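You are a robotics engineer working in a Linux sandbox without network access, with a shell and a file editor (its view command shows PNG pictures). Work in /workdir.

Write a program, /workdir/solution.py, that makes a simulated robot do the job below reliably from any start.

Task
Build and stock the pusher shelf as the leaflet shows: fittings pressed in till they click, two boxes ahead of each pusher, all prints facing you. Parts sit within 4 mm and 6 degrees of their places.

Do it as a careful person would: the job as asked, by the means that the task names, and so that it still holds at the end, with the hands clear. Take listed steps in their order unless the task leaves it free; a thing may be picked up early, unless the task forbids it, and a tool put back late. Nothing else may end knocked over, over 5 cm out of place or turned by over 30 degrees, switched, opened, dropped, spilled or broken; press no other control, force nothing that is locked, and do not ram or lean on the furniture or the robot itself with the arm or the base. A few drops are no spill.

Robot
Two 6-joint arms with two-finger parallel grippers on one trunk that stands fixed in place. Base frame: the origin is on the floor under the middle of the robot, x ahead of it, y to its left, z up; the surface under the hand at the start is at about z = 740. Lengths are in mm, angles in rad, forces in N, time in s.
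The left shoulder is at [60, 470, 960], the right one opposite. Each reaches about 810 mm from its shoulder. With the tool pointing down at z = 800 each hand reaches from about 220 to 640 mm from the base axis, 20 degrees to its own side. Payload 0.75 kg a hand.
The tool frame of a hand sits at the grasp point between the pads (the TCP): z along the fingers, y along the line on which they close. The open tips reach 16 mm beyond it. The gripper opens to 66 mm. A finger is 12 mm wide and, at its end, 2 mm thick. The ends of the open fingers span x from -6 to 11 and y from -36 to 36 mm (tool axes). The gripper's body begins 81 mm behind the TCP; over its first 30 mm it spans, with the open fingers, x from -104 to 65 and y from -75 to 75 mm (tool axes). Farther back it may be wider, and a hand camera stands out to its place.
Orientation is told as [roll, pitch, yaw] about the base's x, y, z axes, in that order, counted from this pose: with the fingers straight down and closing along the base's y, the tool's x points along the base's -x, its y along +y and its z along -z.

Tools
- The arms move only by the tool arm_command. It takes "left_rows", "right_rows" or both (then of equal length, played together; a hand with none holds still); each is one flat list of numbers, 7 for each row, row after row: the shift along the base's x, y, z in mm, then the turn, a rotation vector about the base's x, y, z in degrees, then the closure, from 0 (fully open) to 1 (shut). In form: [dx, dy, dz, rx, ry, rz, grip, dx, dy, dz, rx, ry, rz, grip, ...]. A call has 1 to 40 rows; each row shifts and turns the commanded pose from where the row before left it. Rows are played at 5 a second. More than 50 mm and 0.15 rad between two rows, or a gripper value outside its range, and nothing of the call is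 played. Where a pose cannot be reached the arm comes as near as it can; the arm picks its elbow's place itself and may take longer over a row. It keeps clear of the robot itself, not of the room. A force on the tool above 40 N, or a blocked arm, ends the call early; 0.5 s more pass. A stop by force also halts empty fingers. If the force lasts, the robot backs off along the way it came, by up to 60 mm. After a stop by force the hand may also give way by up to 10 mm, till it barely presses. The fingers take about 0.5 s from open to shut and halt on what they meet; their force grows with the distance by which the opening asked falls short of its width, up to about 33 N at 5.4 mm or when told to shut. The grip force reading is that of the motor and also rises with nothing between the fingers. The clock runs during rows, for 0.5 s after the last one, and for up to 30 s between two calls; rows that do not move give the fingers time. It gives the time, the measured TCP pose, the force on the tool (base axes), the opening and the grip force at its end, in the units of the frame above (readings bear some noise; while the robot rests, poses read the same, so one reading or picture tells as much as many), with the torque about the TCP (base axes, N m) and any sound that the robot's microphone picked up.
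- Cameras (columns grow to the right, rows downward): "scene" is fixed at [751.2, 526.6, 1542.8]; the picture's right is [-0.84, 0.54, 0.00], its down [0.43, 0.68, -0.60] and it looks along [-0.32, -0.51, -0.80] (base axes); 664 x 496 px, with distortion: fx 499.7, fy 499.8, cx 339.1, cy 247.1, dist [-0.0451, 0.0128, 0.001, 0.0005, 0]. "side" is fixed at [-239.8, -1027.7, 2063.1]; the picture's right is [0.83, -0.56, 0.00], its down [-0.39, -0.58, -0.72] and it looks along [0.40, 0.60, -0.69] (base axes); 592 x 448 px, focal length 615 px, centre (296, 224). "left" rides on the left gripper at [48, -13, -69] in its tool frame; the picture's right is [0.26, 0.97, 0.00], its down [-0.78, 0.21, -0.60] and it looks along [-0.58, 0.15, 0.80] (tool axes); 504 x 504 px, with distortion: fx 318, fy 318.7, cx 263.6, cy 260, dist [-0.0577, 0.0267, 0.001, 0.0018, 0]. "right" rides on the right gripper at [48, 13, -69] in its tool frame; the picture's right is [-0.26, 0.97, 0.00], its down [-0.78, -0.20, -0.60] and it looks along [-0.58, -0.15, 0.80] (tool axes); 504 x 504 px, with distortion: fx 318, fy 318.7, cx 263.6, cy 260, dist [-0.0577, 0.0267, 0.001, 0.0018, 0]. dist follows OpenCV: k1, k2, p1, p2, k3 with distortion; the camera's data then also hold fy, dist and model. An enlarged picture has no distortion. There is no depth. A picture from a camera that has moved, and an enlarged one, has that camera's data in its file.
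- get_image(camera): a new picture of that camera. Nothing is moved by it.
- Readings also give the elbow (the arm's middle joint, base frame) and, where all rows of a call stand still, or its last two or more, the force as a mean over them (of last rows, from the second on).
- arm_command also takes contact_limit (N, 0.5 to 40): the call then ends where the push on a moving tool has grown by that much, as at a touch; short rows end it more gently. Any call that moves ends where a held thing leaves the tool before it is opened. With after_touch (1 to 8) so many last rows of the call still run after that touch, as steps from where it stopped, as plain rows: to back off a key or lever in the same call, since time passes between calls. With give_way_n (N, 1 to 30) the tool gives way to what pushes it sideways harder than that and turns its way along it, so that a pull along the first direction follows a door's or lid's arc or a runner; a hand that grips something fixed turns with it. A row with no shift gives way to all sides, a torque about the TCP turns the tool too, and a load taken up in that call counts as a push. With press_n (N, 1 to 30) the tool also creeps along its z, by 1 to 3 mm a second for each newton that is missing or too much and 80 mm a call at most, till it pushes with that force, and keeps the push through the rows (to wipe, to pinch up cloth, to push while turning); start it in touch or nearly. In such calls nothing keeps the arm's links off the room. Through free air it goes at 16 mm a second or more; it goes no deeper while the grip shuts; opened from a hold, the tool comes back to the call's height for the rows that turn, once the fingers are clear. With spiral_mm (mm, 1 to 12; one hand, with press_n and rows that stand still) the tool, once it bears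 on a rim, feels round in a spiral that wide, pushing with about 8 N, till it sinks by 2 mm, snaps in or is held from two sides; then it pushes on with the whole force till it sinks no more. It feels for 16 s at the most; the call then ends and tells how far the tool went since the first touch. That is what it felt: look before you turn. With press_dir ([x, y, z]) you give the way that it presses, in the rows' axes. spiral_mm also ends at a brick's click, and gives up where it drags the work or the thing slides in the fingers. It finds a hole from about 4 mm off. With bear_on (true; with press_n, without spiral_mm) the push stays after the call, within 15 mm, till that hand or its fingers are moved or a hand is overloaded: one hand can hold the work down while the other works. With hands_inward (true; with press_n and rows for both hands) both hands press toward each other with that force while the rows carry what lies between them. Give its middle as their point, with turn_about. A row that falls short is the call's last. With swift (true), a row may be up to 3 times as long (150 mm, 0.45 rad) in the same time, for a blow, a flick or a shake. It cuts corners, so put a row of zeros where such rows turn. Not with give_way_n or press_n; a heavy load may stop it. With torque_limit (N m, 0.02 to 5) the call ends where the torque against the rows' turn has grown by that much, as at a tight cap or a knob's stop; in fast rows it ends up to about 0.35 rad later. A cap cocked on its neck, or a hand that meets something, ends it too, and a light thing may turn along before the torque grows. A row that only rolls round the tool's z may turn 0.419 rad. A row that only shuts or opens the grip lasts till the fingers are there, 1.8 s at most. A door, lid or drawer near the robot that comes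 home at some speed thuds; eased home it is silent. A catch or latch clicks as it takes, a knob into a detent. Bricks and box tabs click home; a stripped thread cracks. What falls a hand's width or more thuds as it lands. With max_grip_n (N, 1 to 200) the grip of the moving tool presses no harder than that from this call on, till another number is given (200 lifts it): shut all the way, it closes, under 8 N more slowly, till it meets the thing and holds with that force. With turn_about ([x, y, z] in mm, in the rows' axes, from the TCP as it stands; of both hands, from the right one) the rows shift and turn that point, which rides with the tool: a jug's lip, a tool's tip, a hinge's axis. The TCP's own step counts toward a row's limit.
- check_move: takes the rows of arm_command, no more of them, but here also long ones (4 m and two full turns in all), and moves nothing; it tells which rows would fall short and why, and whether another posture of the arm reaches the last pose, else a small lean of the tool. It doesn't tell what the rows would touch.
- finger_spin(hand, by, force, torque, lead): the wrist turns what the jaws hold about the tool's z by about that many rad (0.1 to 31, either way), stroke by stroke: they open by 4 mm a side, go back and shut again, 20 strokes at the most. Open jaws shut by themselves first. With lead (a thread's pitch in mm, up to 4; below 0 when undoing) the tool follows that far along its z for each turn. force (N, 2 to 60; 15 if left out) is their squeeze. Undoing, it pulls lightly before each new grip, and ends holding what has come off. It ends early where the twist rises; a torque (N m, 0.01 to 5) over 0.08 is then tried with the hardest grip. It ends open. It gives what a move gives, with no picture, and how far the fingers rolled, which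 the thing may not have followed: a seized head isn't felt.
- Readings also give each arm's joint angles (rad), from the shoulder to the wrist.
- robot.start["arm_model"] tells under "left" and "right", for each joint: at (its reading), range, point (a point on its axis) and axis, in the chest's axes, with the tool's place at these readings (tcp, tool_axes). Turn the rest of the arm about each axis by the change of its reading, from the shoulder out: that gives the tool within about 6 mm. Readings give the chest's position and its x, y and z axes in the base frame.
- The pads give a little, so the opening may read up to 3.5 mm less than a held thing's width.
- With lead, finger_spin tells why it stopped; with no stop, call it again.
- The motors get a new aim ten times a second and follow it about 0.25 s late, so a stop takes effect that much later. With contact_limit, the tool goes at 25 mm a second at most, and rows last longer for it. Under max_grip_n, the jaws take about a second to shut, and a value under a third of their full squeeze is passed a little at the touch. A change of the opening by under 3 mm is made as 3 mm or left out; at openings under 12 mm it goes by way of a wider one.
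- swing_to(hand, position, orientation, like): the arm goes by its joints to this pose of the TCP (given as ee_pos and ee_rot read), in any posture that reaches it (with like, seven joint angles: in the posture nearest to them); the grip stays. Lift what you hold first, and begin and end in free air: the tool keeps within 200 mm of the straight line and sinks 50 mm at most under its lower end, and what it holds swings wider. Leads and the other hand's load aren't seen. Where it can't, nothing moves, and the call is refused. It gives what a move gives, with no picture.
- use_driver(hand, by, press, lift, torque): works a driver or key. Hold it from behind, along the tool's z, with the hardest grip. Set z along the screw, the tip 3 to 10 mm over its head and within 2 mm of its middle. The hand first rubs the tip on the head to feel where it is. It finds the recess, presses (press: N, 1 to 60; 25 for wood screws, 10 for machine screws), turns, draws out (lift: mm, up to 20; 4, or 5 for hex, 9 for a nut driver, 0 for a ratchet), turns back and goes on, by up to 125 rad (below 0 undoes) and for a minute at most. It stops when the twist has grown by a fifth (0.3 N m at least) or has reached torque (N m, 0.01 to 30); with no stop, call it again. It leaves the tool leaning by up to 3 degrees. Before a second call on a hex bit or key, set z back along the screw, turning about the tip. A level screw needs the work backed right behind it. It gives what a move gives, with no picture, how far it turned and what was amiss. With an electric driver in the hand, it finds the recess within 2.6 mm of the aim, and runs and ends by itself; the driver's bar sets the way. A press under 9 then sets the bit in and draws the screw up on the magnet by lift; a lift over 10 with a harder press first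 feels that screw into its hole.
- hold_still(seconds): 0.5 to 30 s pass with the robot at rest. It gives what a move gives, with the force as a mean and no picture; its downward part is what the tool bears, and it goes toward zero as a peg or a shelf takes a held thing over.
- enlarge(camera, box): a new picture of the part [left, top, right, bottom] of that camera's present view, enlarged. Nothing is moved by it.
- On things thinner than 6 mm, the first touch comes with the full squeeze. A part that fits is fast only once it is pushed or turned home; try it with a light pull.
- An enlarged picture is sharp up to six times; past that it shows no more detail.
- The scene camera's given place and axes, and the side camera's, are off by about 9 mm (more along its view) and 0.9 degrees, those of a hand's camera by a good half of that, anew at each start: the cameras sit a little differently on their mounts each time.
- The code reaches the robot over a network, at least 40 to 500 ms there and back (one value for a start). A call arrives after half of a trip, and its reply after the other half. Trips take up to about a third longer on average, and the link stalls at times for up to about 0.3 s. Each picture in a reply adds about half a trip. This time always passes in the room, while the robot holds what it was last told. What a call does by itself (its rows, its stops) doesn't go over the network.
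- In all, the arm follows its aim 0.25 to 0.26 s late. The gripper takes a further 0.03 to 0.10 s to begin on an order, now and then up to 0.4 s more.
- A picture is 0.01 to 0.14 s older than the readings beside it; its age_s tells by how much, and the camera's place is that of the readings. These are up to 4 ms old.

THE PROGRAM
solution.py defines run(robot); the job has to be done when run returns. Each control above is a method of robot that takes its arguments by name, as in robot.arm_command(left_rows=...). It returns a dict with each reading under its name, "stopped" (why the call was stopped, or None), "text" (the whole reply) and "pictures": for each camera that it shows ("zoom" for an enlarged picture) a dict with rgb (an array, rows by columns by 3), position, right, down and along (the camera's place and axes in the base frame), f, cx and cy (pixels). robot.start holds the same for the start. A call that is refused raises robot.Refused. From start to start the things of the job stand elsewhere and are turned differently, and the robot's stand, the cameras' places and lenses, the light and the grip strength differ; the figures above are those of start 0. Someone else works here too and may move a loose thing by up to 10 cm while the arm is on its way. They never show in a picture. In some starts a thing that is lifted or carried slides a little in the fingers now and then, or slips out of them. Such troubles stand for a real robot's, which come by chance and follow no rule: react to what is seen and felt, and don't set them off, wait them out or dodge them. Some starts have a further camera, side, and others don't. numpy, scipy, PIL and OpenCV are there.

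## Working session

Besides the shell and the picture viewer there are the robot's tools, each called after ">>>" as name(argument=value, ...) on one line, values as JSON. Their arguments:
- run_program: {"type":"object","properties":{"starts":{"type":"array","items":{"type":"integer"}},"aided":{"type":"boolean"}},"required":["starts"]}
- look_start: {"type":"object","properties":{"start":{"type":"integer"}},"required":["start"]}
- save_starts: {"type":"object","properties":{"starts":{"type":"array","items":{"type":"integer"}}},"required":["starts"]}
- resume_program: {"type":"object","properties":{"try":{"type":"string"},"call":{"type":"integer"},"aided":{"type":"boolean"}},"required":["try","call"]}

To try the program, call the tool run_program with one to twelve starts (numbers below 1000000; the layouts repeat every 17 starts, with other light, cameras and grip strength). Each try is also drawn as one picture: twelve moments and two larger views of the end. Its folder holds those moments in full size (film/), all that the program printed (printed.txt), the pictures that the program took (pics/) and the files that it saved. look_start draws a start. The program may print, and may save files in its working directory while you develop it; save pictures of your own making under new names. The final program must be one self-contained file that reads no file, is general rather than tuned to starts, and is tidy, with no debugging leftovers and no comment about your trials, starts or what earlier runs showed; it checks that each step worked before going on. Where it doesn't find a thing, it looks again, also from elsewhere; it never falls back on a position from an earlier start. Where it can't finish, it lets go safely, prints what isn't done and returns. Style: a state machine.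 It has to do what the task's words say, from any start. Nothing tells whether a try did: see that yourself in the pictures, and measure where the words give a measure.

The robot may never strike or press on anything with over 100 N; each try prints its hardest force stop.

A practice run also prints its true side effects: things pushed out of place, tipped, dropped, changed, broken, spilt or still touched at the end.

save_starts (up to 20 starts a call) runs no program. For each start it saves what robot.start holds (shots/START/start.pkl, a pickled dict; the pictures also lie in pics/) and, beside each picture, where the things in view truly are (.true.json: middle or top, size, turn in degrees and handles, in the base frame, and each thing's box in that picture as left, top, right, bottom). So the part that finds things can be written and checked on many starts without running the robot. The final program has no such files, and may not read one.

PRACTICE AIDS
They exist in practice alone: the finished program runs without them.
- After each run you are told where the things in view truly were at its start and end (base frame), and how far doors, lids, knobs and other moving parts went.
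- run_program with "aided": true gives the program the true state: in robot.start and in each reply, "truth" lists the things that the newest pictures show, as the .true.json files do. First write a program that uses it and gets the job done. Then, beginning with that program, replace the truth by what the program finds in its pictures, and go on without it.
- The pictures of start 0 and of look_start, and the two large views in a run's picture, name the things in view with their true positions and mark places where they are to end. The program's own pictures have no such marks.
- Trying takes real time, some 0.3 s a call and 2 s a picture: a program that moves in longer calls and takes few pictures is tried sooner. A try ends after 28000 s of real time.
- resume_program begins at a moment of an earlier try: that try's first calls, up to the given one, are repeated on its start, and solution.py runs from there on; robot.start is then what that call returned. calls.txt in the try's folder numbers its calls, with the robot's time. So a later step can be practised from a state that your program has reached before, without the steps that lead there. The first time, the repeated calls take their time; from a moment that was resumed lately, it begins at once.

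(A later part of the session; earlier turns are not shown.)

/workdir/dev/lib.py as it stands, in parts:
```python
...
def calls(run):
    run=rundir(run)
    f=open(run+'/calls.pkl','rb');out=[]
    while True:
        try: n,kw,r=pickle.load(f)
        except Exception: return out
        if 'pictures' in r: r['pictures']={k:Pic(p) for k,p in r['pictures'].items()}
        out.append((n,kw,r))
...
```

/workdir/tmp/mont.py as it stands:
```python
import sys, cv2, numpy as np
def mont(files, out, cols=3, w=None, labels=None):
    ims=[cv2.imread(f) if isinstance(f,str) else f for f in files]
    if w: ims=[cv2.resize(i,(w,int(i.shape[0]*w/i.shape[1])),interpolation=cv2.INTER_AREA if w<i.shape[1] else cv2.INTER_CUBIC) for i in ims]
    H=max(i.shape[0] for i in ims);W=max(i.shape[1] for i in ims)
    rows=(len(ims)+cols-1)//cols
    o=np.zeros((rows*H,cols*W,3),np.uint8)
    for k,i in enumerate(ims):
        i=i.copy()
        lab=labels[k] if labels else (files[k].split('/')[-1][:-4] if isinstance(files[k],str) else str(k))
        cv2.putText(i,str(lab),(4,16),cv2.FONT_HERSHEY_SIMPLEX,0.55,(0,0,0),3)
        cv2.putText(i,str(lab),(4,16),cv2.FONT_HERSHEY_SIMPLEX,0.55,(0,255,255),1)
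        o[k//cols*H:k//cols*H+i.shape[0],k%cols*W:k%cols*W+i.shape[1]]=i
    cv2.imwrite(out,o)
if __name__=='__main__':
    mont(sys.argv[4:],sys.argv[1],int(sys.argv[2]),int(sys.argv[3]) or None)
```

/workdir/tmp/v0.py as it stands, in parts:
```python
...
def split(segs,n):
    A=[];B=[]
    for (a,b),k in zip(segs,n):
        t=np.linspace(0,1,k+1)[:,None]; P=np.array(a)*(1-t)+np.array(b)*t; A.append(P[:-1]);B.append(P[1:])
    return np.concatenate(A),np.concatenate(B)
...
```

```bash
cd /workdir && export OMP_NUM_THREADS=1 OPENBLAS_NUM_THREADS=1 && sed -n 574,775p runs/054_start107/log.txt | cut -c1-210; cat > dev/endtruth.py <<'E'
exec(open('/workdir/dev/lib.py').read())
for run in sys.argv[1:]:
    C=calls(os.path.basename(run));T=[c[2]['truth'] for c in C if c[2].get('truth') and c[0]=='arm_command'][-1]
    print(os.path.basename(run),len(T),[(t['name'].split()[-1 if 'cream' not in t['name'] else 0],t['tilt'],t['centre'][2]) for t in T if t['tilt']])
E
python3 dev/endtruth.py runs/054*
```

```text
[938 t=1898] reach strip price strip score 15 at [400.4 132.3 764. ] legs [('left', 3, 23), ('right', 3, 38)]
      try 71 [-1.8  0.4  0. ]      try 71 [ -2.8 -11.6   0. ]      try 72 [-0.8 12.4  0. ]    941 measure st91 st82 d=[ 2.1 -0.4  0.1  0.1  0.5 -0.2] drift [ 1 -2 -1  2  2  0] 0.1s
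    944 measure st85 st77 d=[ 0.5  1.4 -0.1 -0.1 -0.3  0. ] drift [ 0 -1  0  1  0  0] 0.1s
    946 home_in 2 moves left [ 1.3 -0.9  1.1]
    948 home_in 1 moves left [-1.  -0.5 -0.8]
[948 t=1918] pick 
    949 take width 1.7 tip [406.3 183.6 773.7]
[950 t=1921] hand_over 
      try 62 [ 1.3 -1.4 -0.8]      try 59 [ 1.9 -1.2 -1.3]      try 63 [ 0.9 -2.3 -1. ]      try 42 [-1.1 -0.1 -0.3]      try 62 [-2.1 -2.3  5.3]      try 61 [ 4.7 -1.3 -7.7]      try 61 [  6.7  -1.9 -13.6]    
    958 measure st48 fl64 d=[ 1.9  0.5 -4.   2.6 -2.5  0.6] drift [-2 -1 -1 -3 -1 -1] [-1  0 -1 -1 -5  0] hand [-1.4  0.3  3.7  0.2 -3.   0.5] 0.2s
    959 home_in 1 moves left [-0.5 -0.7 -1.1]
    960 home_in 0 moves left [ 0.1 -0.   0.2]
    961 take width 1.7 tip [366.7  19.1 923.5]
[963 t=1941] insert 
      try 49 [-1.1  0.8  0. ]      try 19 [0. 0. 0.]      try 22 [0. 0. 0.]      try 49 [ -1.3 -12.6   0. ]      try 46 [ 3.3 15.3  0. ]      try 25 [0. 0. 0.]      try 22 [0. 0. 0.]      try 49 [11.5  0.6  0. 
[969 t=1954] fit_in 
    976 home_in 6 moves left [ 0.5 -0.8  1. ]
    978 measure de54 st79 fe62 di12 di0 di46 di0 tr0 tr36 tr0 d=[ 1.2 -2.8  0.   0.   0.  -0.6] drift [ 0  2  0 -1  1  0] [ 2  1  1 -2 -1 -3] hand [ -4.5  -0.2 -11.4   0.4   2.2  -0.1] 0.8s
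      sight [-2.8 -5.6 14.3 13.9 -0.2  3.1]
    984 home_in 6 moves left [ 2.2 -3.4 -1.5]
    986 measure de53 st80 fe45 di13 di0 di50 di0 tr0 tr30 tr0 d=[0.1 0.4 0.  0.  0.  0.2] drift [0 1 0 0 0 1] [ 3  0  1 -1  3 -5] hand [ -4.1  -0.1 -10.8  -0.4   2.1   0. ] 0.7s
      sight [-3.1 -3.7 14.8 13.4  0.1  0.4]
    990 home_in 4 moves left [ 0.7 -0.5 -0.2]
  TROUBLE in fit_in the right arm was stopped: stopped in row 8 (right hand): the force on the tool passed its limit at 42 N (the readings are from after the stop); the commanded pose is now the measured one
[991 t=1992] recover 
[992 t=1994] insert 
      try 61 [-2.7  3.7  0. ]      try 16 [0. 0. 0.]      try 21 [0. 0. 0.]      try 61 [-2.5 -8.9  0. ]      try 56 [-0.4 16.5  0. ]      try 6 [0. 0. 0.]      try 29 [0. 0. 0.]      try 60 [9.7 3.1 0. ]      
[996 t=1998] fit_in 
    1000 home_in 3 moves left [ 0.4  0.1 -0.2]
    1002 measure de63 st82 fe67 di24 di0 di62 di6 tr0 tr0 tr18 d=[3.7 1.4 0.  0.  0.  0. ] drift [0 2 1 0 2 2] [ 3 -1  1  2  5 -9] hand [-5.4 -0.2 -9.9 -0.3  1.9  0.1] 0.8s
      sight [ 0.6 -7.7 14.  13.5  0.5 -0.1]
    1008 home_in 6 moves left [ 1.  -0.3  0.1]
    1010 measure de62 st82 fe57 di23 di0 di60 di0 tr0 tr0 tr26 d=[ 1.7 -0.2  0.   0.   0.   0. ] drift [ 0  0  0 -2  4  1] [ 2 -2  0  3  3 -4] hand [ -4.8  -0.  -10.6  -0.5   2.3   0.2] 0.8s
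      sight [ 0.4 -4.5 14.8 13.9 -0.3  0.3]
    1015 home_in 5 moves left [-0.1 -0.4 -0.4]
    1017 measure de61 st82 fe61 di12 di0 di70 di0 tr0 tr0 tr40 d=[ 2.9  0.1  0.   0.   0.  -0.2] drift [-1  1  1  0  1  1] [ 2 -2  0  2  1 -2] hand [ -4.7  -0.  -10.7  -0.1   2.5  -0.2] 0.8s
      sight [ 0.6 -4.2 13.5 15.2 -1.4  0.3]
    1025 ease F [-14.   -5.8   8.9] tip [ 508.5 -163.1  774. ]
    1025 home_in 7 moves left [ 0.3 -1.6  0.3]
  TROUBLE in fit_in the right arm was stopped: stopped in row 9 (right hand): the force on the tool passed its limit at 40 N (the readings are from after the stop); the commanded pose is now the measured one
[1026 t=2045] recover 
[1027 t=2048] review 
      try 48 [0.3 5.1 0. ][1033 t=2065] insert 
      try 56 [ 1.1 -1.1  0. ]      try 16 [0. 0. 0.]      try 17 [0. 0. 0.]      try 55 [  2.  -13.2   0. ]      try 56 [ 1.  11.9  0. ]      try 15 [0. 0. 0.]      try 13 [0. 0. 0.]      try 56 [13.6 -1.5  0. 
[1037 t=2077] fit_in 
    1039 home_in 1 moves left [-0.5  0.7  1.3]
    1041 measure de63 st81 fe64 di16 di0 di63 di7 tr0 tr0 tr0 d=[5.2 1.4 0.  0.  0.  0. ] drift [ 0  2  1  2 -2  1] [ 3  0  1 -2  6 -8] hand [-5.8 -0.1 -9.9 -0.1  1.1 -0.2] 0.7s
      sight [ 1.  -7.  13.2 14.3  0.2 -0.4]
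    1047 home_in 6 moves left [ 0.4 -1.8  0.7]
    1049 measure de60 st82 fe52 di16 di0 di61 di9 tr0 tr0 tr0 d=[ 0.4 -0.1  0.   0.   0.  -0.2] drift [0 1 0 1 1 1] [ 2  0  1 -1  3 -6] hand [ -4.5  -0.2 -10.3  -0.2   1.3  -0.1] 0.8s
      sight [-0.7 -2.9 13.4 13.9 -0.2  0.2]
    1053 ease F [-6.6 -3.4  4.2] tip [ 515.8 -160.1  774.2]
    1053 home_in 4 moves left [ 0.3 -1.   0.4]
    1055 measure de57 st81 fe62 di17 di0 di59 di11 tr0 tr0 tr0 d=[0.6 0.2 0.  0.  0.  0.1] drift [0 1 0 1 0 1] [ 2  0  1 -1  3 -7] hand [ -4.4  -0.3 -10.5  -0.1   1.2  -0.2] 0.7s
      sight [-0.8 -2.7 13.1 14.  -0.8 -0.1]
    1057 ease F [-8.2 -4.8  3.8] tip [ 520.4 -157.1  773.6]
    1059 measure de65 st83 fe61 di28 di0 di61 di3 tr0 tr0 tr0 d=[2.3 2.5 0.  0.  0.  0. ] drift [-1  2  0  2 -4  1] [ 2  0  1  1  3 -3] hand [-5.4 -0.1 -9.3 -0.3  0.9 -0.3] 0.7s
      sight [-1.8  0.7 11.4 15.1 -0.2 -0.1]
    1066 home_in 6 moves left [-0.4  0.1 -0.4]
    1068 measure de67 st80 fe66 di14 di0 di63 di5 tr0 tr0 tr0 d=[ 5.1  1.2  0.   0.   0.  -0. ] drift [ 1  1  0  1 -1  0] [ 2  0  1 -2  5 -8] hand [-5.2 -0.3 -8.7 -1.   0.5  0.4] 0.7s
      sight [ 0.  -7.3 14.2 12.9  0.8 -0. ]
    1072 home_in 3 moves left [-0.1 -0.4  0.5]
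    1074 measure de64 st82 fe67 di28 di0 di64 di1 tr0 tr0 tr0 d=[-0.5  0.1  0.   0.   0.  -0.1] drift [ 0  1  0 -1  2  1] [ 1  0  1  3  2 -3] hand [-5.  -0.2 -9.2 -0.8  0.8  0.1] 0.8s
      sight [ 0.7 -2.  13.2 14.5 -0.   0.5]
    1076 ease F [-9.2 -4.8  4.1] tip [ 525.7 -155.6  774. ]
    1078 measure de67 st83 fe64 di25 di0 di72 di0 tr0 tr0 tr0 d=[ 1.2  0.9  0.   0.   0.  -0.1] drift [-1  2  0  1 -4  1] [ 2  1  1  0  2 -2] hand [-5.4  0.  -9.3 -0.5  1.  -0.2] 0.8s
      sight [-1.2  0.3 11.7 15.6  0.5  0.9]
    1082 home_in 2 moves left [-0.1 -0.2  0.5]
    1084 measure de61 st82 fe62 di19 di0 di69 di0 tr0 tr0 tr0 d=[ 4.6 -0.5  0.   0.   0.  -0.2] drift [-1  0  0 -1  0  0] [ 3 -1  1 -1  3 -4] hand [ -5.1   0.  -10.7  -0.5   1.1   0.2] 0.8s
      sight [ 0.6 -6.9 15.1 13.3 -0.1 -0.1]
    1091 ease F [-7.5 -3.5  2.3] tip [ 529.5 -155.2  774.9]
    1091 home_in 7 moves left [ 0.2 -1.2 -0.9]
    1093 measure de64 st82 fe59 di19 di0 di74 di0 tr0 tr0 tr0 d=[-0.4  1.3  0.   0.   0.  -0.1] drift [0 1 0 0 2 1] [ 1  0  1  0  2 -4] hand [-4.6 -0.3 -9.8 -0.5  0.9  0.1] 0.7s
      sight [-1.  -2.4 13.1 14.3 -0.1  0.6]
    1095 home_in 2 moves left [ 0.5 -0.6  0.8]
    1097 ease F [-8.8 -3.3  5.8] tip [ 531.9 -151.9  773.1]
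    1099 measure de68 st80 fe63 di23 di0 di70 di17 tr0 tr0 tr3 d=[2.9 2.3 0.  0.  0.  0.1] drift [-3  2  1  1 -7  1] [1 1 1 3 2 3] hand [-6.3  0.1 -8.  -0.3  0.8 -0.2] 0.7s
      sight [-1.8  0.6 10.4 15.6 -0.3 -0. ]
    1105 home_in 4 moves left [-0.6  0.5  0.1]
    1107 measure de64 st81 fe66 di18 di0 di62 di0 tr0 tr0 tr3 d=[ 0.6 -0.9  0.   0.   0.  -0.2] drift [-1  1  0 -2  2  0] [ 1  0  1  3  0 -1] hand [-4.8 -0.2 -9.  -1.   0.6  0.2] 0.7s
      sight [ 0.1 -4.1 14.2 12.6  1.   1. ]
    1108 home_in 0 moves left [-0.  -0.  -0.2]
    1110 measure de68 st81 fe62 di21 di0 di61 di7 tr0 tr0 tr2 d=[ 0.3 -0.2  0.   0.   0.   0. ] drift [-1  0  1 -2  3  0] [ 1  1  1  3 -1  1] hand [-4.3 -0.3 -8.9 -1.   0.7  0.2] 0.7s
      sight [ 0.2 -2.2 13.5 13.4  0.1 -0.2]
    1112 ease F [-5.9 -1.2  3.2] tip [ 532.6 -152.3  774.3]
    1114 measure de64 st82 fe66 di23 di0 di65 di10 tr0 tr0 tr14 d=[ 0.3  0.1  0.   0.   0.  -0.1] drift [-1  0  0 -1  3  0] [ 2  0  1  3  1 -3] hand [ -4.3  -0.2 -10.   -0.5   0.6  -0. ] 0.7s
      sight [-2.  -2.7 12.8 14.4  0.6  0.7]
  TROUBLE in fit_in the price strip does not go in
[1114 t=2182] recover 
[1115 t=2186] insert 
      try 58 [-3.8  0.2  0. ]      try 21 [0. 0. 0.]      try 21 [0. 0. 0.]      try 58 [ -4.2 -13.4   0. ]      try 58 [-3.3 13.7  0. ]      try 24 [0. 0. 0.]      try 22 [0. 0. 0.]      try 58 [ 9.  -0.1  0. 
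[1119 t=2190] fit_in 
    1121 home_in 1 moves left [ 0.6 -0.   0.1]
    1123 measure de60 st78 fe57 di22 di0 di63 di3 tr0 tr0 tr0 d=[6.4 0.2 0.  0.  0.  0.2] drift [ 0  0  1 -1 -1 -1] [ 0  1  1  3 -2  4] hand [-3.3 -0.3 -9.1 -0.9  0.8 -0. ] 0.8s
      sight [ 0.8 -8.3 12.6 13.9  0.2  0.2]
    1129 home_in 5 moves left [-0.3 -0.7  0.5]
    1131 measure de57 st80 fe58 di30 di0 di67 di0 tr0 tr0 tr0 d=[-2.5  1.3  0.   0.   0.  -0.1] drift [ 1  0  1 -1  6  1] [ 1 -1  0  5  2 -5] hand [ -4.2  -0.2 -10.5  -0.2   0.4  -0.2] 0.7s
      sight [-0.7 -1.4 14.6 14.8  0.6  0.6]
    1133 ease F [-8.9 -3.2  4.6] tip [ 536.4 -149.   773.8]
    1135 measure de62 st82 fe51 di30 di0 di60 di5 tr0 tr0 tr0 d=[1.3 1.4 0.  0.  0.  0.1] drift [1 2 1 1 0 1] [ 1  0  0  4  2 -1] hand [-4.5 -0.1 -9.8 -0.7  0.6  0. ] 0.7s
      sight [-2.5  0.5 11.6 15.   0.8  0.5]
    1142 home_in 6 moves left [-0.9  0.9  0.6]
    1144 measure de58 st80 fe63 di30 di0 di75 di0 tr0 tr0 tr0 d=[-0.6  0.1  0.   0.   0.   0. ] drift [0 2 1 0 0 0] [ 1  0  1  6  2 -1] hand [-4.3 -0.2 -9.3 -0.8  0.7  0.1] 0.7s
      sight [ 2.8 -0.2 11.9 13.5  0.1 -0.2]
    1145 home_in 1 moves left [ 0.5 -0.   0.2]
    1147 ease F [-8.5 -4.1  4.5] tip [ 537.3 -153.1  773.7]
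    1149 measure de60 st79 fe66 di31 di0 di71 di0 tr0 tr0 tr0 d=[ 0.7  0.2  0.   0.   0.  -0.1] drift [0 2 1 0 0 1] [ 1  0  1  3  3 -1] hand [-4.5 -0.1 -9.4 -0.8  0.7  0.1] 0.7s
      sight [ 0.7 -0.  12.2 13.2  1.1  0. ]
    1153 home_in 2 moves left [-0.7 -0.1 -0.4]
    1155 measure de57 st79 fe62 di31 di0 di74 di3 tr0 tr0 tr0 d=[-0.1 -0.2  0.   0.   0.   0.1] drift [-1  2  1  0 -1  1] [1 0 1 3 1 0] hand [-4.4 -0.2 -8.8 -1.1  0.7  0.3] 0.8s
      sight [ 2.8 -0.9 13.  13.4  0.2 -0.5]
    1157 home_in 2 moves left [0.2 0.6 0.9]
    1159 ease F [-3.2 -1.6  1.7] tip [ 537.4 -154.4  772.6]
    1161 measure de61 st81 fe63 di35 di0 di71 di0 tr0 tr0 tr0 d=[ 0.4  0.6  0.   0.   0.  -0.1] drift [ 0  2  1  2 -3  2] [1 0 0 3 3 0] hand [-5.6 -0.1 -9.  -0.4  0.6 -0.3] 0.8s
      sight [ 1.5  0.3 11.4 14.8  0.3  0.5]
    1163 home_in 1 moves left [ 0.3 -0.  -0.4]
    1165 measure de63 st78 fe65 di16 di0 di67 di3 tr0 tr0 tr0 d=[5.4 0.7 0.  0.  0.  0. ] drift [0 0 1 0 0 0] [ 0 -1  1  0  7 -4] hand [-5.5 -0.3 -8.7 -0.5  0.3 -0.1] 0.8s
      sight [ 3.1 -7.8 14.5 13.7  0.3  0.3]
    1171 home_in 6 moves left [ 0.  -1.3  1.3]
    1173 measure de56 st80 fe64 di26 di0 di67 di1 tr0 tr0 tr0 d=[-0.  -1.1  0.   0.   0.  -0.2] drift [-1  1  0 -1  2  0] [ 2  0  1 -1  2 -4] hand [ -5.5  -0.1 -10.5   0.3   0.5  -0.4] 0.7s
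      sight [ 2.4 -2.5 13.4 14.9 -0.4  0.2]
    1175 ease F [-10.   -5.1   6.4] tip [ 544.6 -150.9  773. ]
    1177 measure de59 st81 fe58 di30 di0 di77 di0 tr0 tr0 tr0 d=[1.2 3.1 0.  0.  0.  0.2] drift [ 0  2  1  1 -1  1] [ 1 -1  0  7  3 -1] hand [-5.2 -0.  -9.2 -0.2  0.8 -0.5] 0.7s
      sight [ 1.2  0.6 10.7 15.2 -0.2  0.5]
  TROUBLE in fit_in the price strip does not go in
[1177 t=2274] recover 
[1178 t=2278] set_down 
    1182 home_in 1 moves left [-2.4  1.8  0.1]
    1184 ease F [ 0.9  0.3 -1.4] tip [402.1 -90.9 758. ]
      try 83 [0.5 0.9 0. ]    1187 measure st83 st67 fl44 d=[ 0.2 -0.   0.   0.   0.  -0.1] drift [ 0 -1  0 -1  0  1] 0.1s
[1187 t=2296] choose 
[1187 t=2296] reach strip None score 45 at [404.  -91.1 758. ] legs [('right', 3, 0)]
      try 85 [ 1.1 -1.4  0. ]    1190 measure st85 st69 fl64 d=[-0.9  0.8  0.   0.   0.  -0. ] drift [ 0  0  0  4  1 -1] 0.1s
    1193 measure st55 st46 d=[-1.  -0.8  0.   0.   0.   0.1] drift [0 0 0 0 1 0] 0.1s
    1195 home_in 2 moves left [-0.6 -0.5  1.8]
    1197 home_in 1 moves left [-0.1 -0.5 -0.9]
[1197 t=2311] pick 
    1198 take width 1.7 tip [402.9 -92.4 767.4]
[1199 t=2315] set_down 
    1201 home_in 0 moves left [-0.6 -1.  -2.7]
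    1203 ease F [-0.6 -0.4 -0.4] tip [ 416.6 -152.6  767.2]
      try 90 [-0.5  1.2  0. ]    1206 measure st90 d=[-0.1  0.2  0.   0.   0.   0. ] drift [0 0 0 0 0 0] 0.0s
[1206 t=2330] choose 
[1206 t=2330] reach strip None score 41 at [ 415.7 -151.   758. ] legs [('right', 3, 0)]
      try 91 [ 0.3 -0.6  0. ]    1209 measure st91 d=[ 0.1 -0.1  0.   0.   0.  -0. ] drift [0 0 0 0 0 0] 0.0s
    1212 measure st80 d=[ 0.2 -0.7  0.   0.   0.   0. ] drift [ 0  0  0  0 -1  0] 0.1s
    1214 home_in 2 moves left [ 0.8 -0.1  1.6]
    1217 home_in 2 moves left [-0.3  0.3  1.4]
[1217 t=2346] pick 
    1218 take width 1.7 tip [ 416.3 -152.5  765.5]
[1219 t=2350] set_down 
    1221 home_in 0 moves left [-0.1 -0.2 -0.5]
    1223 ease F [ 0.1 -0.4 -0.6] tip [ 411.3 -156.7  765.2]
      try 63 [-0.9 -6.8  0. ]      try 63 [2.4 3.5 0. ]      try 67 [ 1.  -0.4  0. ]    1226 measure st63 d=[-0.1 -0.9  0.   0.   0.   0. ] drift [ 0  0  0  0 -1  0] 0.0s
[1226 t=2361] choose 
  TROUBLE in choose there is no way to go on with the price strip
[1226 t=2361] recover 
[1227 t=2363] search 
      try 48 [-1.5 -2.4  0. ]      try 84 [ 1.2 -2.5  0. ]      try 84 [0.2 1.4 0. ]      try 84 [ -1.9 -21.8   0. ]      try 59 [-1.3 -4.5  0. ]    1258 measure st25 st81 fl57 d=[0. 0. 0. 0. 0. 0.] drift [ 1 -
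[1258 t=2428] choose 
[1258 t=2428] reach strip None score 40 at [ 394.8 -149.5  741.5] legs [('right', 36, 90)]
      try 91 [ 0.4 -0.9  0. ]    1261 measure st91 st67 fl67 d=[ 0.5  0.4  0.  -0.  -0.  -0.1] drift [-1  1  1  3 -1  0] 0.1s
    1263 measure st91 st66 fl57 d=[-0.6 -0.6  0.  -0.  -0.   0. ] drift [0 2 1 3 2 0] 0.1s
    1263 home_in 0 moves left [-0.5 -1.2 -0.8]
    1264 home_in 0 moves left [-0.6 -0.3 -0.2]
    1267 ease F [-0.7 -1.   0.9] tip [ 395.8 -150.3  740.9]
    1267 touch_down F [-0.7 -1.   0.9] tip [ 395.8 -150.3  740.9]
[1267 t=2452] pick 
    1268 take width 34.8 tip [ 396.4 -150.7  740.9]
[1269 t=2455] set_down 
    1271 home_in 0 moves left [-0.9  0.8 -1.6]
    1273 ease F [-0.1  0.1 -1.1] tip [ 397.1 -153.3  741.3]
      try 91 [0.1 0.3 0. ]    1276 measure st91 st69 fl70 d=[ 0.8  1.1  0.  -0.   0.  -0. ] drift [ 0  1  0  2 -3  0] 0.1s
[1276 t=2466] choose 
[1276 t=2466] reach strip None score 38 at [ 398.1 -152.   741.5] legs [('right', 36, 90)]
      try 91 [-0.9 -0.9  0. ]    1279 measure st91 st68 fl73 d=[ 0.7  0.8  0.   0.   0.  -0. ] drift [ 0  1  0  2 -3  0] 0.1s
    1281 measure st87 st66 fl53 d=[-0.7 -0.8  0.   0.  -0.  -0.1] drift [0 2 1 3 0 0] 0.1s
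    1283 home_in 2 moves left [0.2 0.1 1.8]
    1285 home_in 1 moves left [ 0.5 -0.5 -0.6]
    1287 touch_down F [-2.8 -1.6  7.2] tip [ 396.3 -153.   741.1]
[1287 t=2481] pick 
    1288 take width 34.8 tip [ 397.7 -153.   741.1]
[1289 t=2485] set_down 
    1291 home_in 0 moves left [ 0.5 -0.  -0.3]
    1293 ease F [-1.6 -0.7  1.5] tip [ 396.1 -167.6  741.4]
      try 91 [-0.2  0.2  0. ]    1296 measure st90 st66 fl67 d=[ 0.7  0.8  0.  -0.   0.   0. ] drift [ 0  1  0  2 -3  0] 0.1s
[1296 t=2496] choose 
[1296 t=2496] reach strip None score 39 at [ 396.6 -166.6  741.5] legs [('right', 36, 90)]
      try 91 [-0.9 -1.2  0. ]    1299 measure st91 st67 fl59 d=[ 0.   0.7  0.  -0.   0.  -0. ] drift [ 0  1  1  4 -1 -1] 0.1s
    1301 measure st91 st47 fl26 d=[-0.1 -0.6  0.  -0.  -0.   0.1] drift [0 2 1 4 0 0] 0.1s
    1302 home_in 1 moves left [ 0.6 -0.6  0.1]
    1303 home_in 0 moves left [0.5 0.2 0.5]
    1304 touch_down F [-1.6 -0.3  8.3] tip [ 395.3 -167.9  742. ]
[1304 t=2508] pick 
    1305 take width 34.8 tip [ 397.3 -168.4  741.7]
[1306 t=2512] set_down 
    1308 home_in 0 moves left [ 0.2 -0.7 -0.6]
    1310 ease F [-0.3  0.7 -0.3] tip [ 403.1 -152.1  742.7]
      try 90 [ 0.4 -0.6  0. ]    1313 measure st90 d=[ 0. -0.  0. -0.  0.  0.] drift [ 0  1  0 -3 -1  0] 0.1s
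[1313 t=2526] choose 
  TROUBLE in choose there is no way to go on with the price strip
[1313 t=2526] recover 
054_start107 16 [('strip', 90, 741.0)]
054_start108 16 [('strip', 4, 764.0)]
054_start109 16 [('hand', 1, 801.0)]
054_start110 16 [('strip', 4, 764.0)]
054_start111 16 []
054_start112 16 [('hand', 2, 802.0)]
054_start113 16 [('strip', 4, 764.0)]
054_start114 16 [('eye', 1, 801.0), ('strip', 4, 764.0)]
054_start115 16 [('strip', 4, 764.0)]
054_start116 16 [('strip', 4, 764.0)]
054_start117 16 [('eye', 2, 801.0), ('hand', 1, 801.0), ('strip', 4, 764.0)]
054_start118 16 [('hand', 3, 802.0), ('strip', 4, 764.0)]
```

```bash
cd /workdir && cat src/e_plan.py
```

```text
# ---------------------------------------------------------------------------------------------- planning

BUILDER, HELPER = "right", "left"
OTHER = {"left": "right", "right": "left"}
HOME = {side: solve_joints(side, shift(330, 400 * SIGN[side], 1040) @ TOOL_DOWN) for side in SIGN}
FACING_ROBOT = -90 * DEG
UNFIT = -1000.0

Leg = namedtuple("Leg", "side grip target")
Plan = namedtuple("Plan", "score thing step legs")


def levelled(tools):
    """Tool poses rolled about the fingertips until these are nearly at one height, and kept above the table."""
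    roll = np.arctan(tools[..., Z, Y] / np.minimum(tools[..., Z, Z], -1e-6))
    tips = tools @ shift(*TIP) @ turn(X, np.clip(roll, -3.5 * DEG, 3.5 * DEG) - roll)
    lowest = tips[..., Z, 3] - 4.8 * abs(tips[..., Z, X]) - 25 * abs(tips[..., Z, Y])
    return shift(z=np.maximum(TABLE - 1 - lowest, 0)) @ tips @ shift(*-TIP)


def one_grip(family, index):
    return family._replace(pose=family.pose[index], merit=family.merit[index])


class World:
    """Where everything is, and what the arms can do among it."""

    def __init__(self, arms):
        self.arms = arms
        self.deck = self.stand = None
        self.things = []
        self.bounds = np.array([[200.0, -520.0], [850.0, 580.0]])
        self.random = np.random.default_rng(0)
        self.setbacks = 0

    @property
    def holders(self):
        return {arm.load.thing: arm for arm in self.arms.values() if arm.load}

    @property
    def built(self):
        return [thing for thing in self.things if thing.base and thing.base is self.deck]

    @property
    def loose(self):
        """The parts that are still to be built in and that no hand holds."""
        wanted = {step.kind for step in STEPS}
        return [thing for thing in self.things if thing.kind in wanted and thing not in (*self.built, *self.holders)]

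    def local_pose(self, thing):
        """A thing's pose in the frame of what carries it: a tool, a base or the table."""
        return self.holders[thing].load.pose if thing in self.holders else thing.seat if thing.base else thing.pose

    def likely_pose(self, thing):
        """The same before a new look: fingers and slots hold a thing straight, whatever the last look told."""
        if thing in self.holders:
            return squared(self.holders[thing].load.pose, self.holders[thing].load.grip)
        return IN_STAND[thing.kind] if thing.base and thing.base is self.stand else self.local_pose(thing)

    def set_local_poses(self, poses):
        """Sets such poses, and moves held and seated things along with what carries them."""
        for thing, pose in poses.items():
            thing.pose = pose
        for thing, arm in self.holders.items():
            arm.load = arm.load._replace(pose=poses.get(thing, arm.load.pose))
            thing.pose = arm.tool @ arm.load.pose
        for thing in self.things:
            if thing.base:
                thing.put_on(thing.base, poses.get(thing, thing.seat))

    def on_deck(self, thing):
        return invert(self.deck.pose) @ thing.pose

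    def expect_in_stand(self, kinds):
        for kind in kinds:
            self.things.append(Thing(kind, None))
            self.things[-1].put_on(self.stand, IN_STAND[kind])

    def has_room_for(self, thing):
        """Whether a thing could be where it seems to be: not inside another one, nor behind the leaflet's foot."""
        boards = [other for other in self.things if other.kind == "leaflet"]
        places = [apply(invert(board.pose), thing.middle) for board in boards]
        return (thing.hull.gap(join([other.hull for other in self.things if other not in boards]), 5) > -3
                and not any(abs(x) < 210 and y > -5 for x, y, _ in places))

    def obstacles(self, *left_out):
        """The things, what may stand beyond them to either side, and the plate that the arms stand on."""
        (_, right), (_, left) = self.bounds
        beyond = blocks(BLACK, (200, 1000, right - 400, right - 45, TABLE, TABLE + 90),
                        (200, 1000, left + 45, left + 400, TABLE, TABLE + 40))
        return join([thing.hull for thing in self.things if thing not in (*left_out, *self.holders)]) + beyond + ROBOT_PLATE

    def gangways(self, steps):
        """The room over and before the deck that the parts of these steps take up on their way in."""
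        return join([SHAPES[step.kind].hull.at(self.deck.pose @ way_in(step)[0]) for step in steps])

    # -- single poses and ways between them

    def rate(self, side, ways, opening, obstacles, touched=None):
        """How good each way (a row of tool poses) is: the room around the hand, in the joints, and little lean.

        After repeated setbacks chance has a say, so that the same way is not tried over and over.
        """
        joints = solve_joints(side, ways)
        room = joint_room(joints).min(1)
        scores = np.full(len(ways), UNFIT)
        fit_ones = np.flatnonzero((room > 0) & (ways[:, :, Z, Z].max(1) < -0.6))
        body = arm_blocks(side, joints[fit_ones], opening)
        gap = body.gap(obstacles, 8).min(1, initial=8)
        clear = (gap > 0.5) & (HAND.at(ways[fit_ones]).gap(TABLE_TOP + self.deck.hull, 6).min(1, initial=6) > 5)
        if touched:
            clear &= body.gap(touched, 2).min(1, initial=2) > 1
        lean = np.arccos(-ways[fit_ones, -1, Z, Z].clip(-1, 1))
        scores[fit_ones] = np.where(clear, 4 * np.sqrt(abs(gap)) + 20 * np.minimum(room[fit_ones], 0.3) - 7 * lean, UNFIT)
        return scores + self.random.normal(0, 0.7 * np.clip(self.setbacks - 1, 0, 3), len(scores))

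    def route(self, arm, goal):
        """Joint angles that lead the arm clear of everything to its goal, or None."""
        side, start = arm.side, arm.joints
        obstacles = self.obstacles() + TABLE_TOP + self.arms[OTHER[side]].blocks().grown(20)
        ends = np.array([start, goal])
        tools, end_gaps = tool_pose(side, ends), arm.blocks(ends).gap(obstacles, 25)

        def is_clear(first, last, care):
            joints = np.linspace(first, last, int(abs(last - first).max() / 0.03) + 2)
            away = norm(apply(tool_pose(side, joints), TIP)[:, None] - apply(tools, TIP))
            needed = np.minimum(18 * care, (end_gaps - 3 + 0.25 * care * away).min(1))
            return (arm.blocks(joints).gap(obstacles, 20) >= needed).all()

        def exits(end, tool, care):
            options = solve_joints(side, np.array([raised(side, tool @ shift(z=-back), height) for back, height
                                                   in ((0, 40), (0, 90), (0, 150), (80, 0), (80, 70))]))
            return [end] + [joints for joints in options if joint_room(joints) > -0.1 and is_clear(end, joints, care)]

        for care in (1, 0.45):
            pairs = list(itertools.product(*(exits(end, tool, care) for end, tool in zip(ends, tools))))
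            ways = [[start, first, *via, last, goal] for first, last in pairs
                    for via in ([], [HOME[side]], [(HOME[side] + (first + last) / 2) / 2])]
            for way in sorted(ways, key=lambda way: norm(np.diff(way, axis=0) * [3, 3, 3, 1, 1, 0.5]).sum()):
                if all(is_clear(first, last, care) for first, last in zip(way[1:-2], way[2:-1])):
                    return [last for first, last in zip(way, way[1:]) if abs(last - first).max() > 1e-4] or [goal]
        return None

    def viewpoint(self, arm, target, azimuth, elevation, distance, roll=0.0, points=None, face=DOWN, also=NOTHING):
        """Joint angles from which the hand's camera sees the target about as asked: these points, and a face not edge on."""
        tried = np.array(list(itertools.product((0, -15, 15, -30, 30, -50, 50), (0, -10, 10, -20, 20), (0, -50, 50, 110), (0, -35, 35))))
        azimuths, elevations, distances, rolls = (tried + (azimuth, elevation, distance, roll)).T
        cameras = (shift(*target) @ turn(Z, azimuths * DEG) @ turn(Y, elevations * DEG) @ shift(x=-distances)
                   @ turn(X, rolls * DEG) @ turn(Y, -18 * DEG) @ make_pose([[0, 0, 1], [1, 0, 0], [0, 1, 0]], (0, 0, 0)))
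        joints = solve_joints(arm.side, cameras @ invert(arm.mount))
        costs = norm(tried * [1, 1.3, 0.25, 0.6]) + 400 * np.maximum(0.35 - abs(unit(cameras[:, :3, 3] - target) @ face), 0)
        obstacles = self.obstacles() + TABLE_TOP + also.grown(15)
        best, least = None, np.inf
        for k in (k for k in np.argsort(costs) if joint_room(joints[k]) > 0.08):
            if costs[k] >= least:
                break
            if arm.blocks(joints[k]).gap(obstacles, 31) > 30:
                hidden = 0
                if points is not None:
                    rays = points - cameras[k, :3, 3]
                    scene = join([thing.parts for thing in self.things]) + also
                    hidden = (scene.trace(cameras[k, :3, 3], unit(rays))[0] < norm(rays) - 3).mean()
                if costs[k] + 120 * hidden < least and (also is NOTHING or self.route(arm, joints[k])):
                    best, least = joints[k], costs[k] + 120 * hidden
        return best

    def touch(self, side, thing, point, slide=(0, 0, 0)):
        """The best grip, with its merit, for the shut fingertips to press on a point of a thing and slide it."""
        place = apply(thing.pose, point)
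        toward = np.arctan2(*(place - SHOULDER[side])[1::-1])
        way, lean, spin = np.array(list(itertools.product((0, -30, 30), range(0, 51, 5), range(0, 360, 20)))).T * DEG
        tips = turn(Z, toward + way) @ turn(Y, -lean) @ turn(Z, spin) @ TOOL_DOWN
        tools = shift(*place) @ tips @ shift(4.8 * np.clip(tips[:, Z, X] / 0.1, -1, 1)) @ shift(*-TIP)
        under = thing.shape.hull.at(shift(z=-4) @ thing.pose)
        scores = self.rate(side, np.stack([shift(z=30) @ tools, tools], 1), 0, self.obstacles(thing, self.deck), under)
        scores += np.minimum(self.rate(side, shift(*slide) @ tools[:, None], 0, self.obstacles(thing, self.deck)), 0)
        thinnest = thing.shape.hull.halves[-1, :2].argmin()
        across = abs(tools[:, :3, Y] @ thing.pose[:3, thinnest])
        if thing.kind == "track":
            scores += 8 * across
        elif thing.shape.hull.halves[-1, thinnest] < 3 and thing.pose[Z, Z] > 0.9:
            scores += UNFIT * (across > 0.45)
        scores -= 8 * lean + 0.5 * abs(solve_joints(side, tools)[:, 5] - self.arms[side].joints[5])
        return Grip(invert(thing.pose) @ tools[scores.argmax()], 0, 0, scores.max())

    # -- grips

    def pick_scores(self, side, thing, pose, wanted=None):
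        """For each family of grips, how well each (wanted) one takes the thing at this pose.

        Where it lies on the deck or the stand, the fingertips may come down on these as on the table.
        """
        floors = [self.deck, self.stand] * Thing(thing.kind, pose).is_propped * (not thing.base)
        scores, obstacles = [], self.obstacles(thing, *floors) + join([floor.hull for floor in floors]).at(shift(z=-6))
        for k, family in enumerate(GRIPS[thing.kind]):
            tools = pose @ family.pose
            slant = abs(tools[:, Z, Y])
            chosen = (slant < 0.55) & (tools[:, Z, Z] < -0.6) & (True if wanted is None else wanted[k] > UNFIT / 2)
            ways = shift(z=np.array([50, 22, 0])) @ levelled(tools[chosen])[:, None]
            scores.append(np.full(len(tools), UNFIT))
            scores[k][chosen] = ((family.merit - 30 * np.maximum(slant - 0.15, 0))[chosen]
                                 + self.rate(side, ways, family.opening, obstacles, thing.shape.hull.at(pose)))
        return scores

    def best_pick(self, thing, pose, sides=SIGN):
        return max(scores.max() for side in sides for scores in self.pick_scores(side, thing, pose))

    def seat_scores(self, thing, step, flip):
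        """For each family of grips, how well each one brings the thing to its seat."""
        poses = self.deck.pose @ way_in(step) @ turn(Z, flip)
        yielding = [other for other in self.built if (step.kind, other.kind) == ("fence", "track")
                    or step.kind == "strip" or step.kind in BOX_LOOKS and abs(other.seat - step.seat)[X, 3] < 5]
        obstacles = self.obstacles(thing, self.deck, *yielding)
        scores = [np.full(len(family.pose), UNFIT) for family in GRIPS[thing.kind]]
        for k, family in enumerate(GRIPS[thing.kind][:2 if thing.kind == "track" else 1]):
            scores[k] = family.merit + self.rate(BUILDER, poses @ family.pose[:, None], family.width + 7, obstacles)
        return scores

    @staticmethod
    def best_grip(thing, *score_lists):
        sums = [sum(scores) for scores in zip(*score_lists)]
        k = int(np.argmax([scores.max() for scores in sums]))
        return sums[k].max(), one_grip(GRIPS[thing.kind][k], sums[k].argmax())

    @staticmethod
    def good_grips(thing, scores, count):
        ranked = sorted(((score, k, i) for k, family in enumerate(scores) for i, score in enumerate(family)
                         if score > UNFIT / 2), reverse=True)
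        return [(score, one_grip(GRIPS[thing.kind][k], i)) for score, k, i in ranked[:count]]

    # -- whole transfers

    def spots(self, thing, up, obstacles, sides):
        """Free places within these arms' reach where the thing could lie with a given side up, the best first."""
        places = self.random.uniform(*self.bounds, (12000, 2))
        reaches = np.array([norm(places - SHOULDER[side][:2]) for side in sides])
        yaws = self.random.integers(0, 4, len(places)) * np.pi / 2 + self.random.choice([0, 0, 0, -0.3, 0.3, 0.75], len(places))
        poses = on_table(*places.T, yaws) @ max(thing.shape.rests, key=lambda rest: rest[Z, :3] @ up)
        corners = np.array([apply(poses, corner)[:, :2] for corner in thing.shape.hull.corners().reshape(-1, 3)])
        inside = ((corners >= self.bounds[0]) & (corners <= self.bounds[1])).all((0, 2)) & (reaches.max(0) < 700)
        gaps = thing.shape.hull.at(poses[inside]).gap(obstacles + self.gangways(STEPS), 30)
        brink = np.maximum(self.bounds[0, X] + 30 - corners[..., X].min(0), 0)
        costs = (np.maximum(reaches, 540).sum(0) + 0.1 * norm(places - thing.pose[:2, 3]) + 1.5 * brink)[inside] - 3 * gaps
        return poses[inside][[k for k in np.argsort(costs)[:1500] if gaps[k] > 11]]

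    def plan_by_table(self, thing, seats=None, keep_out=NOTHING):
        """Puts the thing down where the builder can take it for its seat; without seats, just out of the way."""
        best = Plan(UNFIT, thing, None, [])
        for side in SIGN:
            picks = self.pick_scores(side, thing, thing.pose)
            if max(map(np.max, picks)) < UNFIT / 2:
                continue
            tested = 0
            for pose in self.spots(thing, thing.pose[Z, :3], self.obstacles(thing) + keep_out, (side, BUILDER if seats else side))[:400]:
                score, grip = self.best_grip(thing, picks, self.pick_scores(side, thing, pose, picks))
                if seats and score > best.score:
                    score = min(score, max(self.best_grip(thing, seat, self.pick_scores(BUILDER, thing, pose, seat))[0] for seat in seats))
< truncated lines 260-275 >
...           if scores.max(initial=UNFIT) > UNFIT / 2:
                return Plan(scores.max(), thing, None, [Leg(arm.side, grip, poses[scores.argmax()])])
        raise Trouble(f"there is no place to put the {thing.kind} down")

    def plan_drag(self, thing):
        """Draws a flat thing with a fingertip to where a hand can take it."""
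        best = Plan(UNFIT, thing, None, [])
        middle = thing.shape.hull.poses[-1, :3, 3] + thing.shape.hull.halves[-1] * np.round(thing.pose[Z, :3])
        for side, bearing, length in itertools.product(SIGN, np.arange(0, 360, 20) * DEG, (50, 90, 130, 170, 220, 280)):
            slide = length * np.array([np.cos(bearing), np.sin(bearing), 0])
            poses = between(thing.pose, shift(*slide) @ thing.pose, 8)
            gaps = thing.shape.hull.at(poses).gap(self.obstacles(thing), 25)
            score = self.best_pick(thing, poses[-1], [side]) + 0.3 * gaps[2:].min() - length / 40
            if score > best.score and gaps.min() > min(8, gaps[0] - 1):
                grip = self.touch(side, thing, middle, slide)
                if grip.merit > UNFIT / 2:
                    best = Plan(score, thing, None, [Leg(side, grip, poses)])
        return best

    def meeting(self, thing, grips):
        """The best pose in the air for the thing to pass between hands with these grips, and its score."""
        left, right = (grips[side].pose[:3, Z] for side in ("left", "right"))
        down, across = unit(left + right), unit(right - left)
        upright = make_pose([np.cross(across, -down), across, -down], (0, 0, 0))
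        middle = np.mean([apply(grip.pose, TIP) for grip in grips.values()], 0)
        x, y, yaw, pitch, roll = np.array(list(itertools.product(
            (380, 470), (-40, 40), (-0.7, -0.35, 0, 0.35, 0.7), (0, -0.35, -0.7), (-0.4, 0, 0.4)))).T
        poses = shift(x, y, TABLE + 190) @ turn(Z, yaw) @ turn(Y, pitch) @ turn(X, roll) @ upright @ shift(*-middle)
        joints = {side: solve_joints(side, (poses @ grip.pose)[:, None] @ shift(z=np.array([0, -70]))) for side, grip in grips.items()}
        room = np.minimum(*(joint_room(way).min(1) for way in joints.values()))
        for k in (k for k in np.argsort(-room)[:6] if room[k] > 0.05):
            bodies = [arm_blocks(side, joints[side][k, 0], grips[side].opening) for side in SIGN]
            if (bodies[0].gap(bodies[1], 8) > 7
                    and (bodies[0] + bodies[1] + thing.shape.hull.at(poses[k])).gap(self.obstacles(thing), 26) > 25):
                return 20 * min(room[k], 0.3), poses[k]
        return UNFIT, None

    def handovers(self, thing, giver, held, taken):
        """Ways to pass the thing from one of the held grips to one of the taken ones: score, both grips, pose."""
        pairs = []
        for (first, give), (second, take) in itertools.product(held, taken):
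            if -0.5 < give.pose[:3, Z] @ take.pose[:3, Z] < 0.62 and norm(apply(give.pose, TIP) - apply(take.pose, TIP)) > 25:
                pairs.append((first + second, give, take))
        found = []
        for score, give, take in sorted(pairs, key=lambda pair: -pair[0])[:400]:
            hands = [(fingers(grip.opening) + HAND).at(grip.pose) for grip in (give, take)]
            gap = hands[0].gap(hands[1], 25)
            if gap > 10:
                room, pose = self.meeting(thing, {giver: give, OTHER[giver]: take})
                if pose is not None:
                    found.append((score + room + 0.3 * gap - 13.5, give, take, pose))
                if len(found) > 12:
                    break
        return found

    def plan_by_hand(self, thing, step, picks, seat, flip):
        """Passes the thing from the helper to the builder; if need be from the builder to the helper first."""
        target = step.seat @ turn(Z, flip)
        finals = self.good_grips(thing, seat, 40)
        plans = [Plan(score, thing, step, [Leg(HELPER, give, pose), Leg(BUILDER, take, target)]) for score, give, take, pose
                 in self.handovers(thing, HELPER, self.good_grips(thing, picks[HELPER], 80), finals)]
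        if not plans and max(map(np.max, picks[BUILDER])) > UNFIT / 2:
            every = self.good_grips(thing, [family.merit + self.random.uniform(8, 14, len(family.merit))
                                            for family in GRIPS[thing.kind]], 400)
            for score, middle, take, second in self.handovers(thing, HELPER, every, finals[:10]):
                plans += [Plan(min(score, other) - 5, thing, step,
                               [Leg(BUILDER, give, first), Leg(HELPER, middle, second), Leg(BUILDER, take, target)])
                          for other, give, _, first in self.handovers(thing, BUILDER, self.good_grips(thing, picks[BUILDER], 40), [(12, middle)])]
        return max(plans, key=lambda plan: plan.score, default=Plan(UNFIT, thing, step, []))

    def plan_part(self, steps, things, direct_only=False):
        """The best plan to bring one of the things toward the seat of one of the steps."""
        flips = (0, np.pi) if things[0].kind in REVERSIBLE else (0,)
        seats = [(step, flip, self.seat_scores(things[0], step, flip)) for step in steps for flip in flips]
        seats = [entry for entry in seats if max(map(np.max, entry[2])) > UNFIT / 2]
        picks = {thing: {side: self.pick_scores(side, thing, thing.pose) for side in SIGN} for thing in things}
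        plans = [Plan(UNFIT, None, None, [])]
        for thing, (step, flip, seat) in itertools.product(things, seats):
            score, grip = self.best_grip(thing, picks[thing][BUILDER], seat)
            plans.append(Plan(score, thing, step, [Leg(BUILDER, grip, step.seat @ turn(Z, flip))]))
        for thing in sorted(things, key=lambda thing: -max(map(np.max, picks[thing][HELPER] + picks[thing][BUILDER]))):
            if direct_only or not seats or max(plan.score for plan in plans) > 14:
                break
            first = [entry for entry in seats if entry[0] is seats[0][0]]
            if thing.pose[Z, Z] > 0.9 and thing.kind not in IN_STAND:
                plan = self.plan_by_table(thing, [seat for _, _, seat in first])
                plans.append(plan._replace(score=plan.score - 4 - 10 * thing.moves))
            if max(plan.score for plan in plans) < 14:
                for step, flip, seat in first:
                    plan = self.plan_by_hand(thing, step, picks[thing], seat, flip)
                    plans.append(plan._replace(score=plan.score - 8))
        if seats and not direct_only and max(plan.score for plan in plans) < UNFIT / 2:
            plans += [self.plan_drag(thing) for thing in things if thing.hull.corners()[..., Z].max() < TABLE + 20]
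        best = max(plans, key=lambda plan: plan.score)
        return best if best.score > UNFIT / 2 else None

    # -- the deck's place

    @staticmethod
    def stretch(deck_poses):
        """How far the builder has to reach for the far side of the deck; a lean of the tool helps only straight ahead."""
        way = apply(deck_poses, (DIVIDER_X[0], -10, 0))[..., :2] - SHOULDER[BUILDER][:2]
        return np.maximum(norm(way), norm(way - (90, 0)) + 59)

    def deck_is_placed(self, strictly=False):
        """Whether it faces the robot within reach; once the building is under way, more is let pass."""
        stretch, askew, gap = (655, 4 * DEG, 8) if strictly or len(self.built) < 4 else (680, 12 * DEG, -5)
        return (self.stretch(self.deck.pose) < stretch and abs(wrap(yaw_of(self.deck.pose) - FACING_ROBOT)) < askew
                and self.deck.hull.gap(self.stand.hull, 20) > gap)

    def deck_way(self):
        """Poses that slide and turn the deck to a place within reach; for each, the things in its way."""
        (x, y), yaw = self.deck.pose[:2, 3], yaw_of(self.deck.pose)
        angle = wrap(FACING_ROBOT - yaw)
        hull = self.deck.shape.hull
        fixed = join([thing.hull for thing in self.things if thing.kind in ("stand", "leaflet")])
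        loose = [thing for thing in self.loose if not thing.base]
        efforts = np.array([600 if self.best_pick(thing, thing.pose) < UNFIT / 2 else 50 if thing.kind == "track" else 110 for thing in loose])
        grid = np.array(list(itertools.product(np.arange(380, 660, 12.0), np.arange(-240, 140, 15.0))))
        goals = on_table(*grid.T, FACING_ROBOT)
        ends = grid[(self.stretch(goals) < 642) & (hull.at(goals).gap(fixed, 25) > 22)]
        pivots = np.array([[x, y]])
        if abs(angle) > 12 * DEG:
            turning = hull.at(on_table(grid[:, :1], grid[:, 1:], yaw + np.linspace(0, angle, 9))).gap(fixed, 30).min(1)
            pivots = np.concatenate([pivots, grid[turning > min(12, turning.max() - 2)]])

        def way(pivot, end):
            marks = np.array([(x, y, yaw), (*pivot, yaw), (*pivot, yaw + angle), (*end, yaw + angle)])
            marks = marks[[0, 3]] if len(pivots) == 1 else marks
            return on_table(*np.concatenate([marks[:1]] + [np.linspace(a, b, int(norm((b - a) * [1, 1, 145]) / 12) + 2)[1:]
                                                            for a, b in zip(marks, marks[1:])]).T)

        def length(pivot, end):
            return norm(pivot - (x, y)) + norm(end - pivot) + 0.8 * max(self.stretch(on_table(*end, FACING_ROBOT)), 600)

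        options = [(pivot, end) for pivot in pivots for end in sorted(ends, key=lambda end: length(pivot, end))[:60 // len(pivots) + 2]]
        best, least = None, np.inf
        for pivot, end in sorted(options, key=lambda option: length(*option))[:300]:
            poses = way(pivot, end)
            swept = hull.at(poses)
            gaps = swept.gap(fixed, 8)
            if length(pivot, end) < least and gaps.min() >= min(7, gaps[0] - 1):
                gaps = np.array([swept.gap(thing.hull, 14) for thing in loose])
                blocked = gaps < np.minimum(13, gaps[:, :1] - 1)
                cost = length(pivot, end) + efforts @ blocked.any(1)
                if cost < least:
                    best, least = (poses, [[loose[i] for i in np.flatnonzero(column)] for column in blocked.T]), cost
        if best is None:
            raise Trouble("there is no room to bring the deck within reach")
        return best

    def plan_stroke(self, poses):
        """The hand and grip that take the deck farthest along these poses, and the poses that they manage.

        Only upright fingers can turn the deck: leaning ones ride up out of its shallow pockets.
        """
        riders = join([thing.shape.hull.at(thing.seat) for thing in self.built])
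        obstacles, plans = self.obstacles(self.deck, *self.built), []
        for side, family in itertools.product(SIGN, GRIPS["deck"]):
            usable = np.flatnonzero((fingers(family.opening) + HAND).at(family.pose).gap(riders, 3) > 2)
            ways = poses @ family.pose[usable, None]
            counts = np.cumprod(joint_room(solve_joints(side, ways)) > 0.05, 1).sum(1)
            marks = np.linspace(0, np.maximum(counts - 1, 0), 7, axis=1).astype(int)
            ways, ends = ways[np.arange(len(ways))[:, None], marks], poses[marks[:, -1]]
            levers, travel = apply(ways[:, 0], TIP)[:, :2] - poses[0, :2, 3], unit(ends[:, :2, 3] - poses[0, :2, 3])
            turning = np.minimum(abs(wrap(yaw_of(ends) - yaw_of(poses[0]))) / 0.4, 1)
            leans = np.arccos(-family.pose[usable, Z, Z].clip(-1, 1))
            askew = (abs(levers[:, X] * travel[:, Y] - levers[:, Y] * travel[:, X])
                     + turning * (0.4 * norm(levers) + 320 * np.maximum(leans - 15 * DEG, 0)))
            scores = 0.5 * self.rate(side, np.concatenate([shift(z=40) @ ways[:, :1], ways], 1), family.opening, obstacles)
            scores += 14 * counts / len(poses) + family.merit[usable] - askew / 8 + UNFIT * (counts < min(4, len(poses)))
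            scores += self.random.normal(0, 0.3 * min(self.deck.moves, 5), len(scores))
            plans += [Plan(scores[k], self.deck, None, [Leg(side, one_grip(family, usable[k]), poses[:counts[k]])])
                      for k in np.flatnonzero(scores > UNFIT / 4)]
        return max(plans, key=lambda plan: plan.score, default=None)

    def plan_clearing(self, things, keep_out=NOTHING):
        """Takes one of the things out of a zone, or else takes away what hems it in or fills its only place."""
        for thing in things:
            plan = self.plan_by_table(thing, keep_out=keep_out)
            if plan.score > UNFIT / 2:
                return plan
        for thing, bar in itertools.product(things, self.loose):
            if bar is not thing and bar.moves < 2 and not bar.base and (bar.kind in BOX_LOOKS or bar.hull.gap(thing.hull, 60) < 60):
                without = copy.copy(self)
                without.things = [other for other in self.things if other is not bar]
                wish = without.plan_by_table(thing, keep_out=keep_out)
                if wish.score > UNFIT / 2:
                    places = [thing.shape.hull.at(pose).grown(15) for pose in (thing.pose, wish.legs[0].target)]
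                    plan = self.plan_by_table(bar, keep_out=keep_out + join(places))
                    if plan.score > UNFIT / 2:
                        return plan
        return None

    def plan_tidying(self, steps):
        """Takes the topmost part that lies on others or stands in the way in: to its seat if it is due, or else aside."""
        gangways = self.gangways(steps) if self.deck_is_placed() else NOTHING
        untidy = [thing for thing in self.loose if thing.is_propped or not thing.base and thing.hull.gap(gangways, 6) < 5]
        for thing in sorted(untidy, key=lambda thing: -thing.middle[Z]):
            due = thing.kind == steps[0].kind and self.deck_is_placed()
            plan = due and self.plan_part(steps, [thing]) or self.plan_clearing([thing])
            if plan:
                return plan
        return None

    def plan_deck(self, track_steps):
        """What to do next to get the deck to its place: slide it, or clear its way."""
        poses, blockers = self.deck_way()
        free = next((k for k, things in enumerate(blockers) if things), len(poses))
        if free == len(poses):
            return self.plan_stroke(poses)
        in_the_way = list(dict.fromkeys(thing for things in blockers for thing in things))
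        tracks = [thing for thing in in_the_way if thing.kind == "track"]
        squared = abs(wrap(yaw_of(poses[0]) - FACING_ROBOT)) < 6 * DEG
        seating = self.plan_part(track_steps, tracks, direct_only=True) if tracks and squared else None
        if seating and seating.score > 25:
            return seating
        swept = join([self.deck.shape.hull.at(pose).grown(4) for pose in (*poses[::2], poses[-1])])
        return (self.plan_clearing(in_the_way, swept) or free > 4 and self.plan_stroke(poses[:free - 1])
                or seating or tracks and self.plan_part(track_steps, tracks))
```

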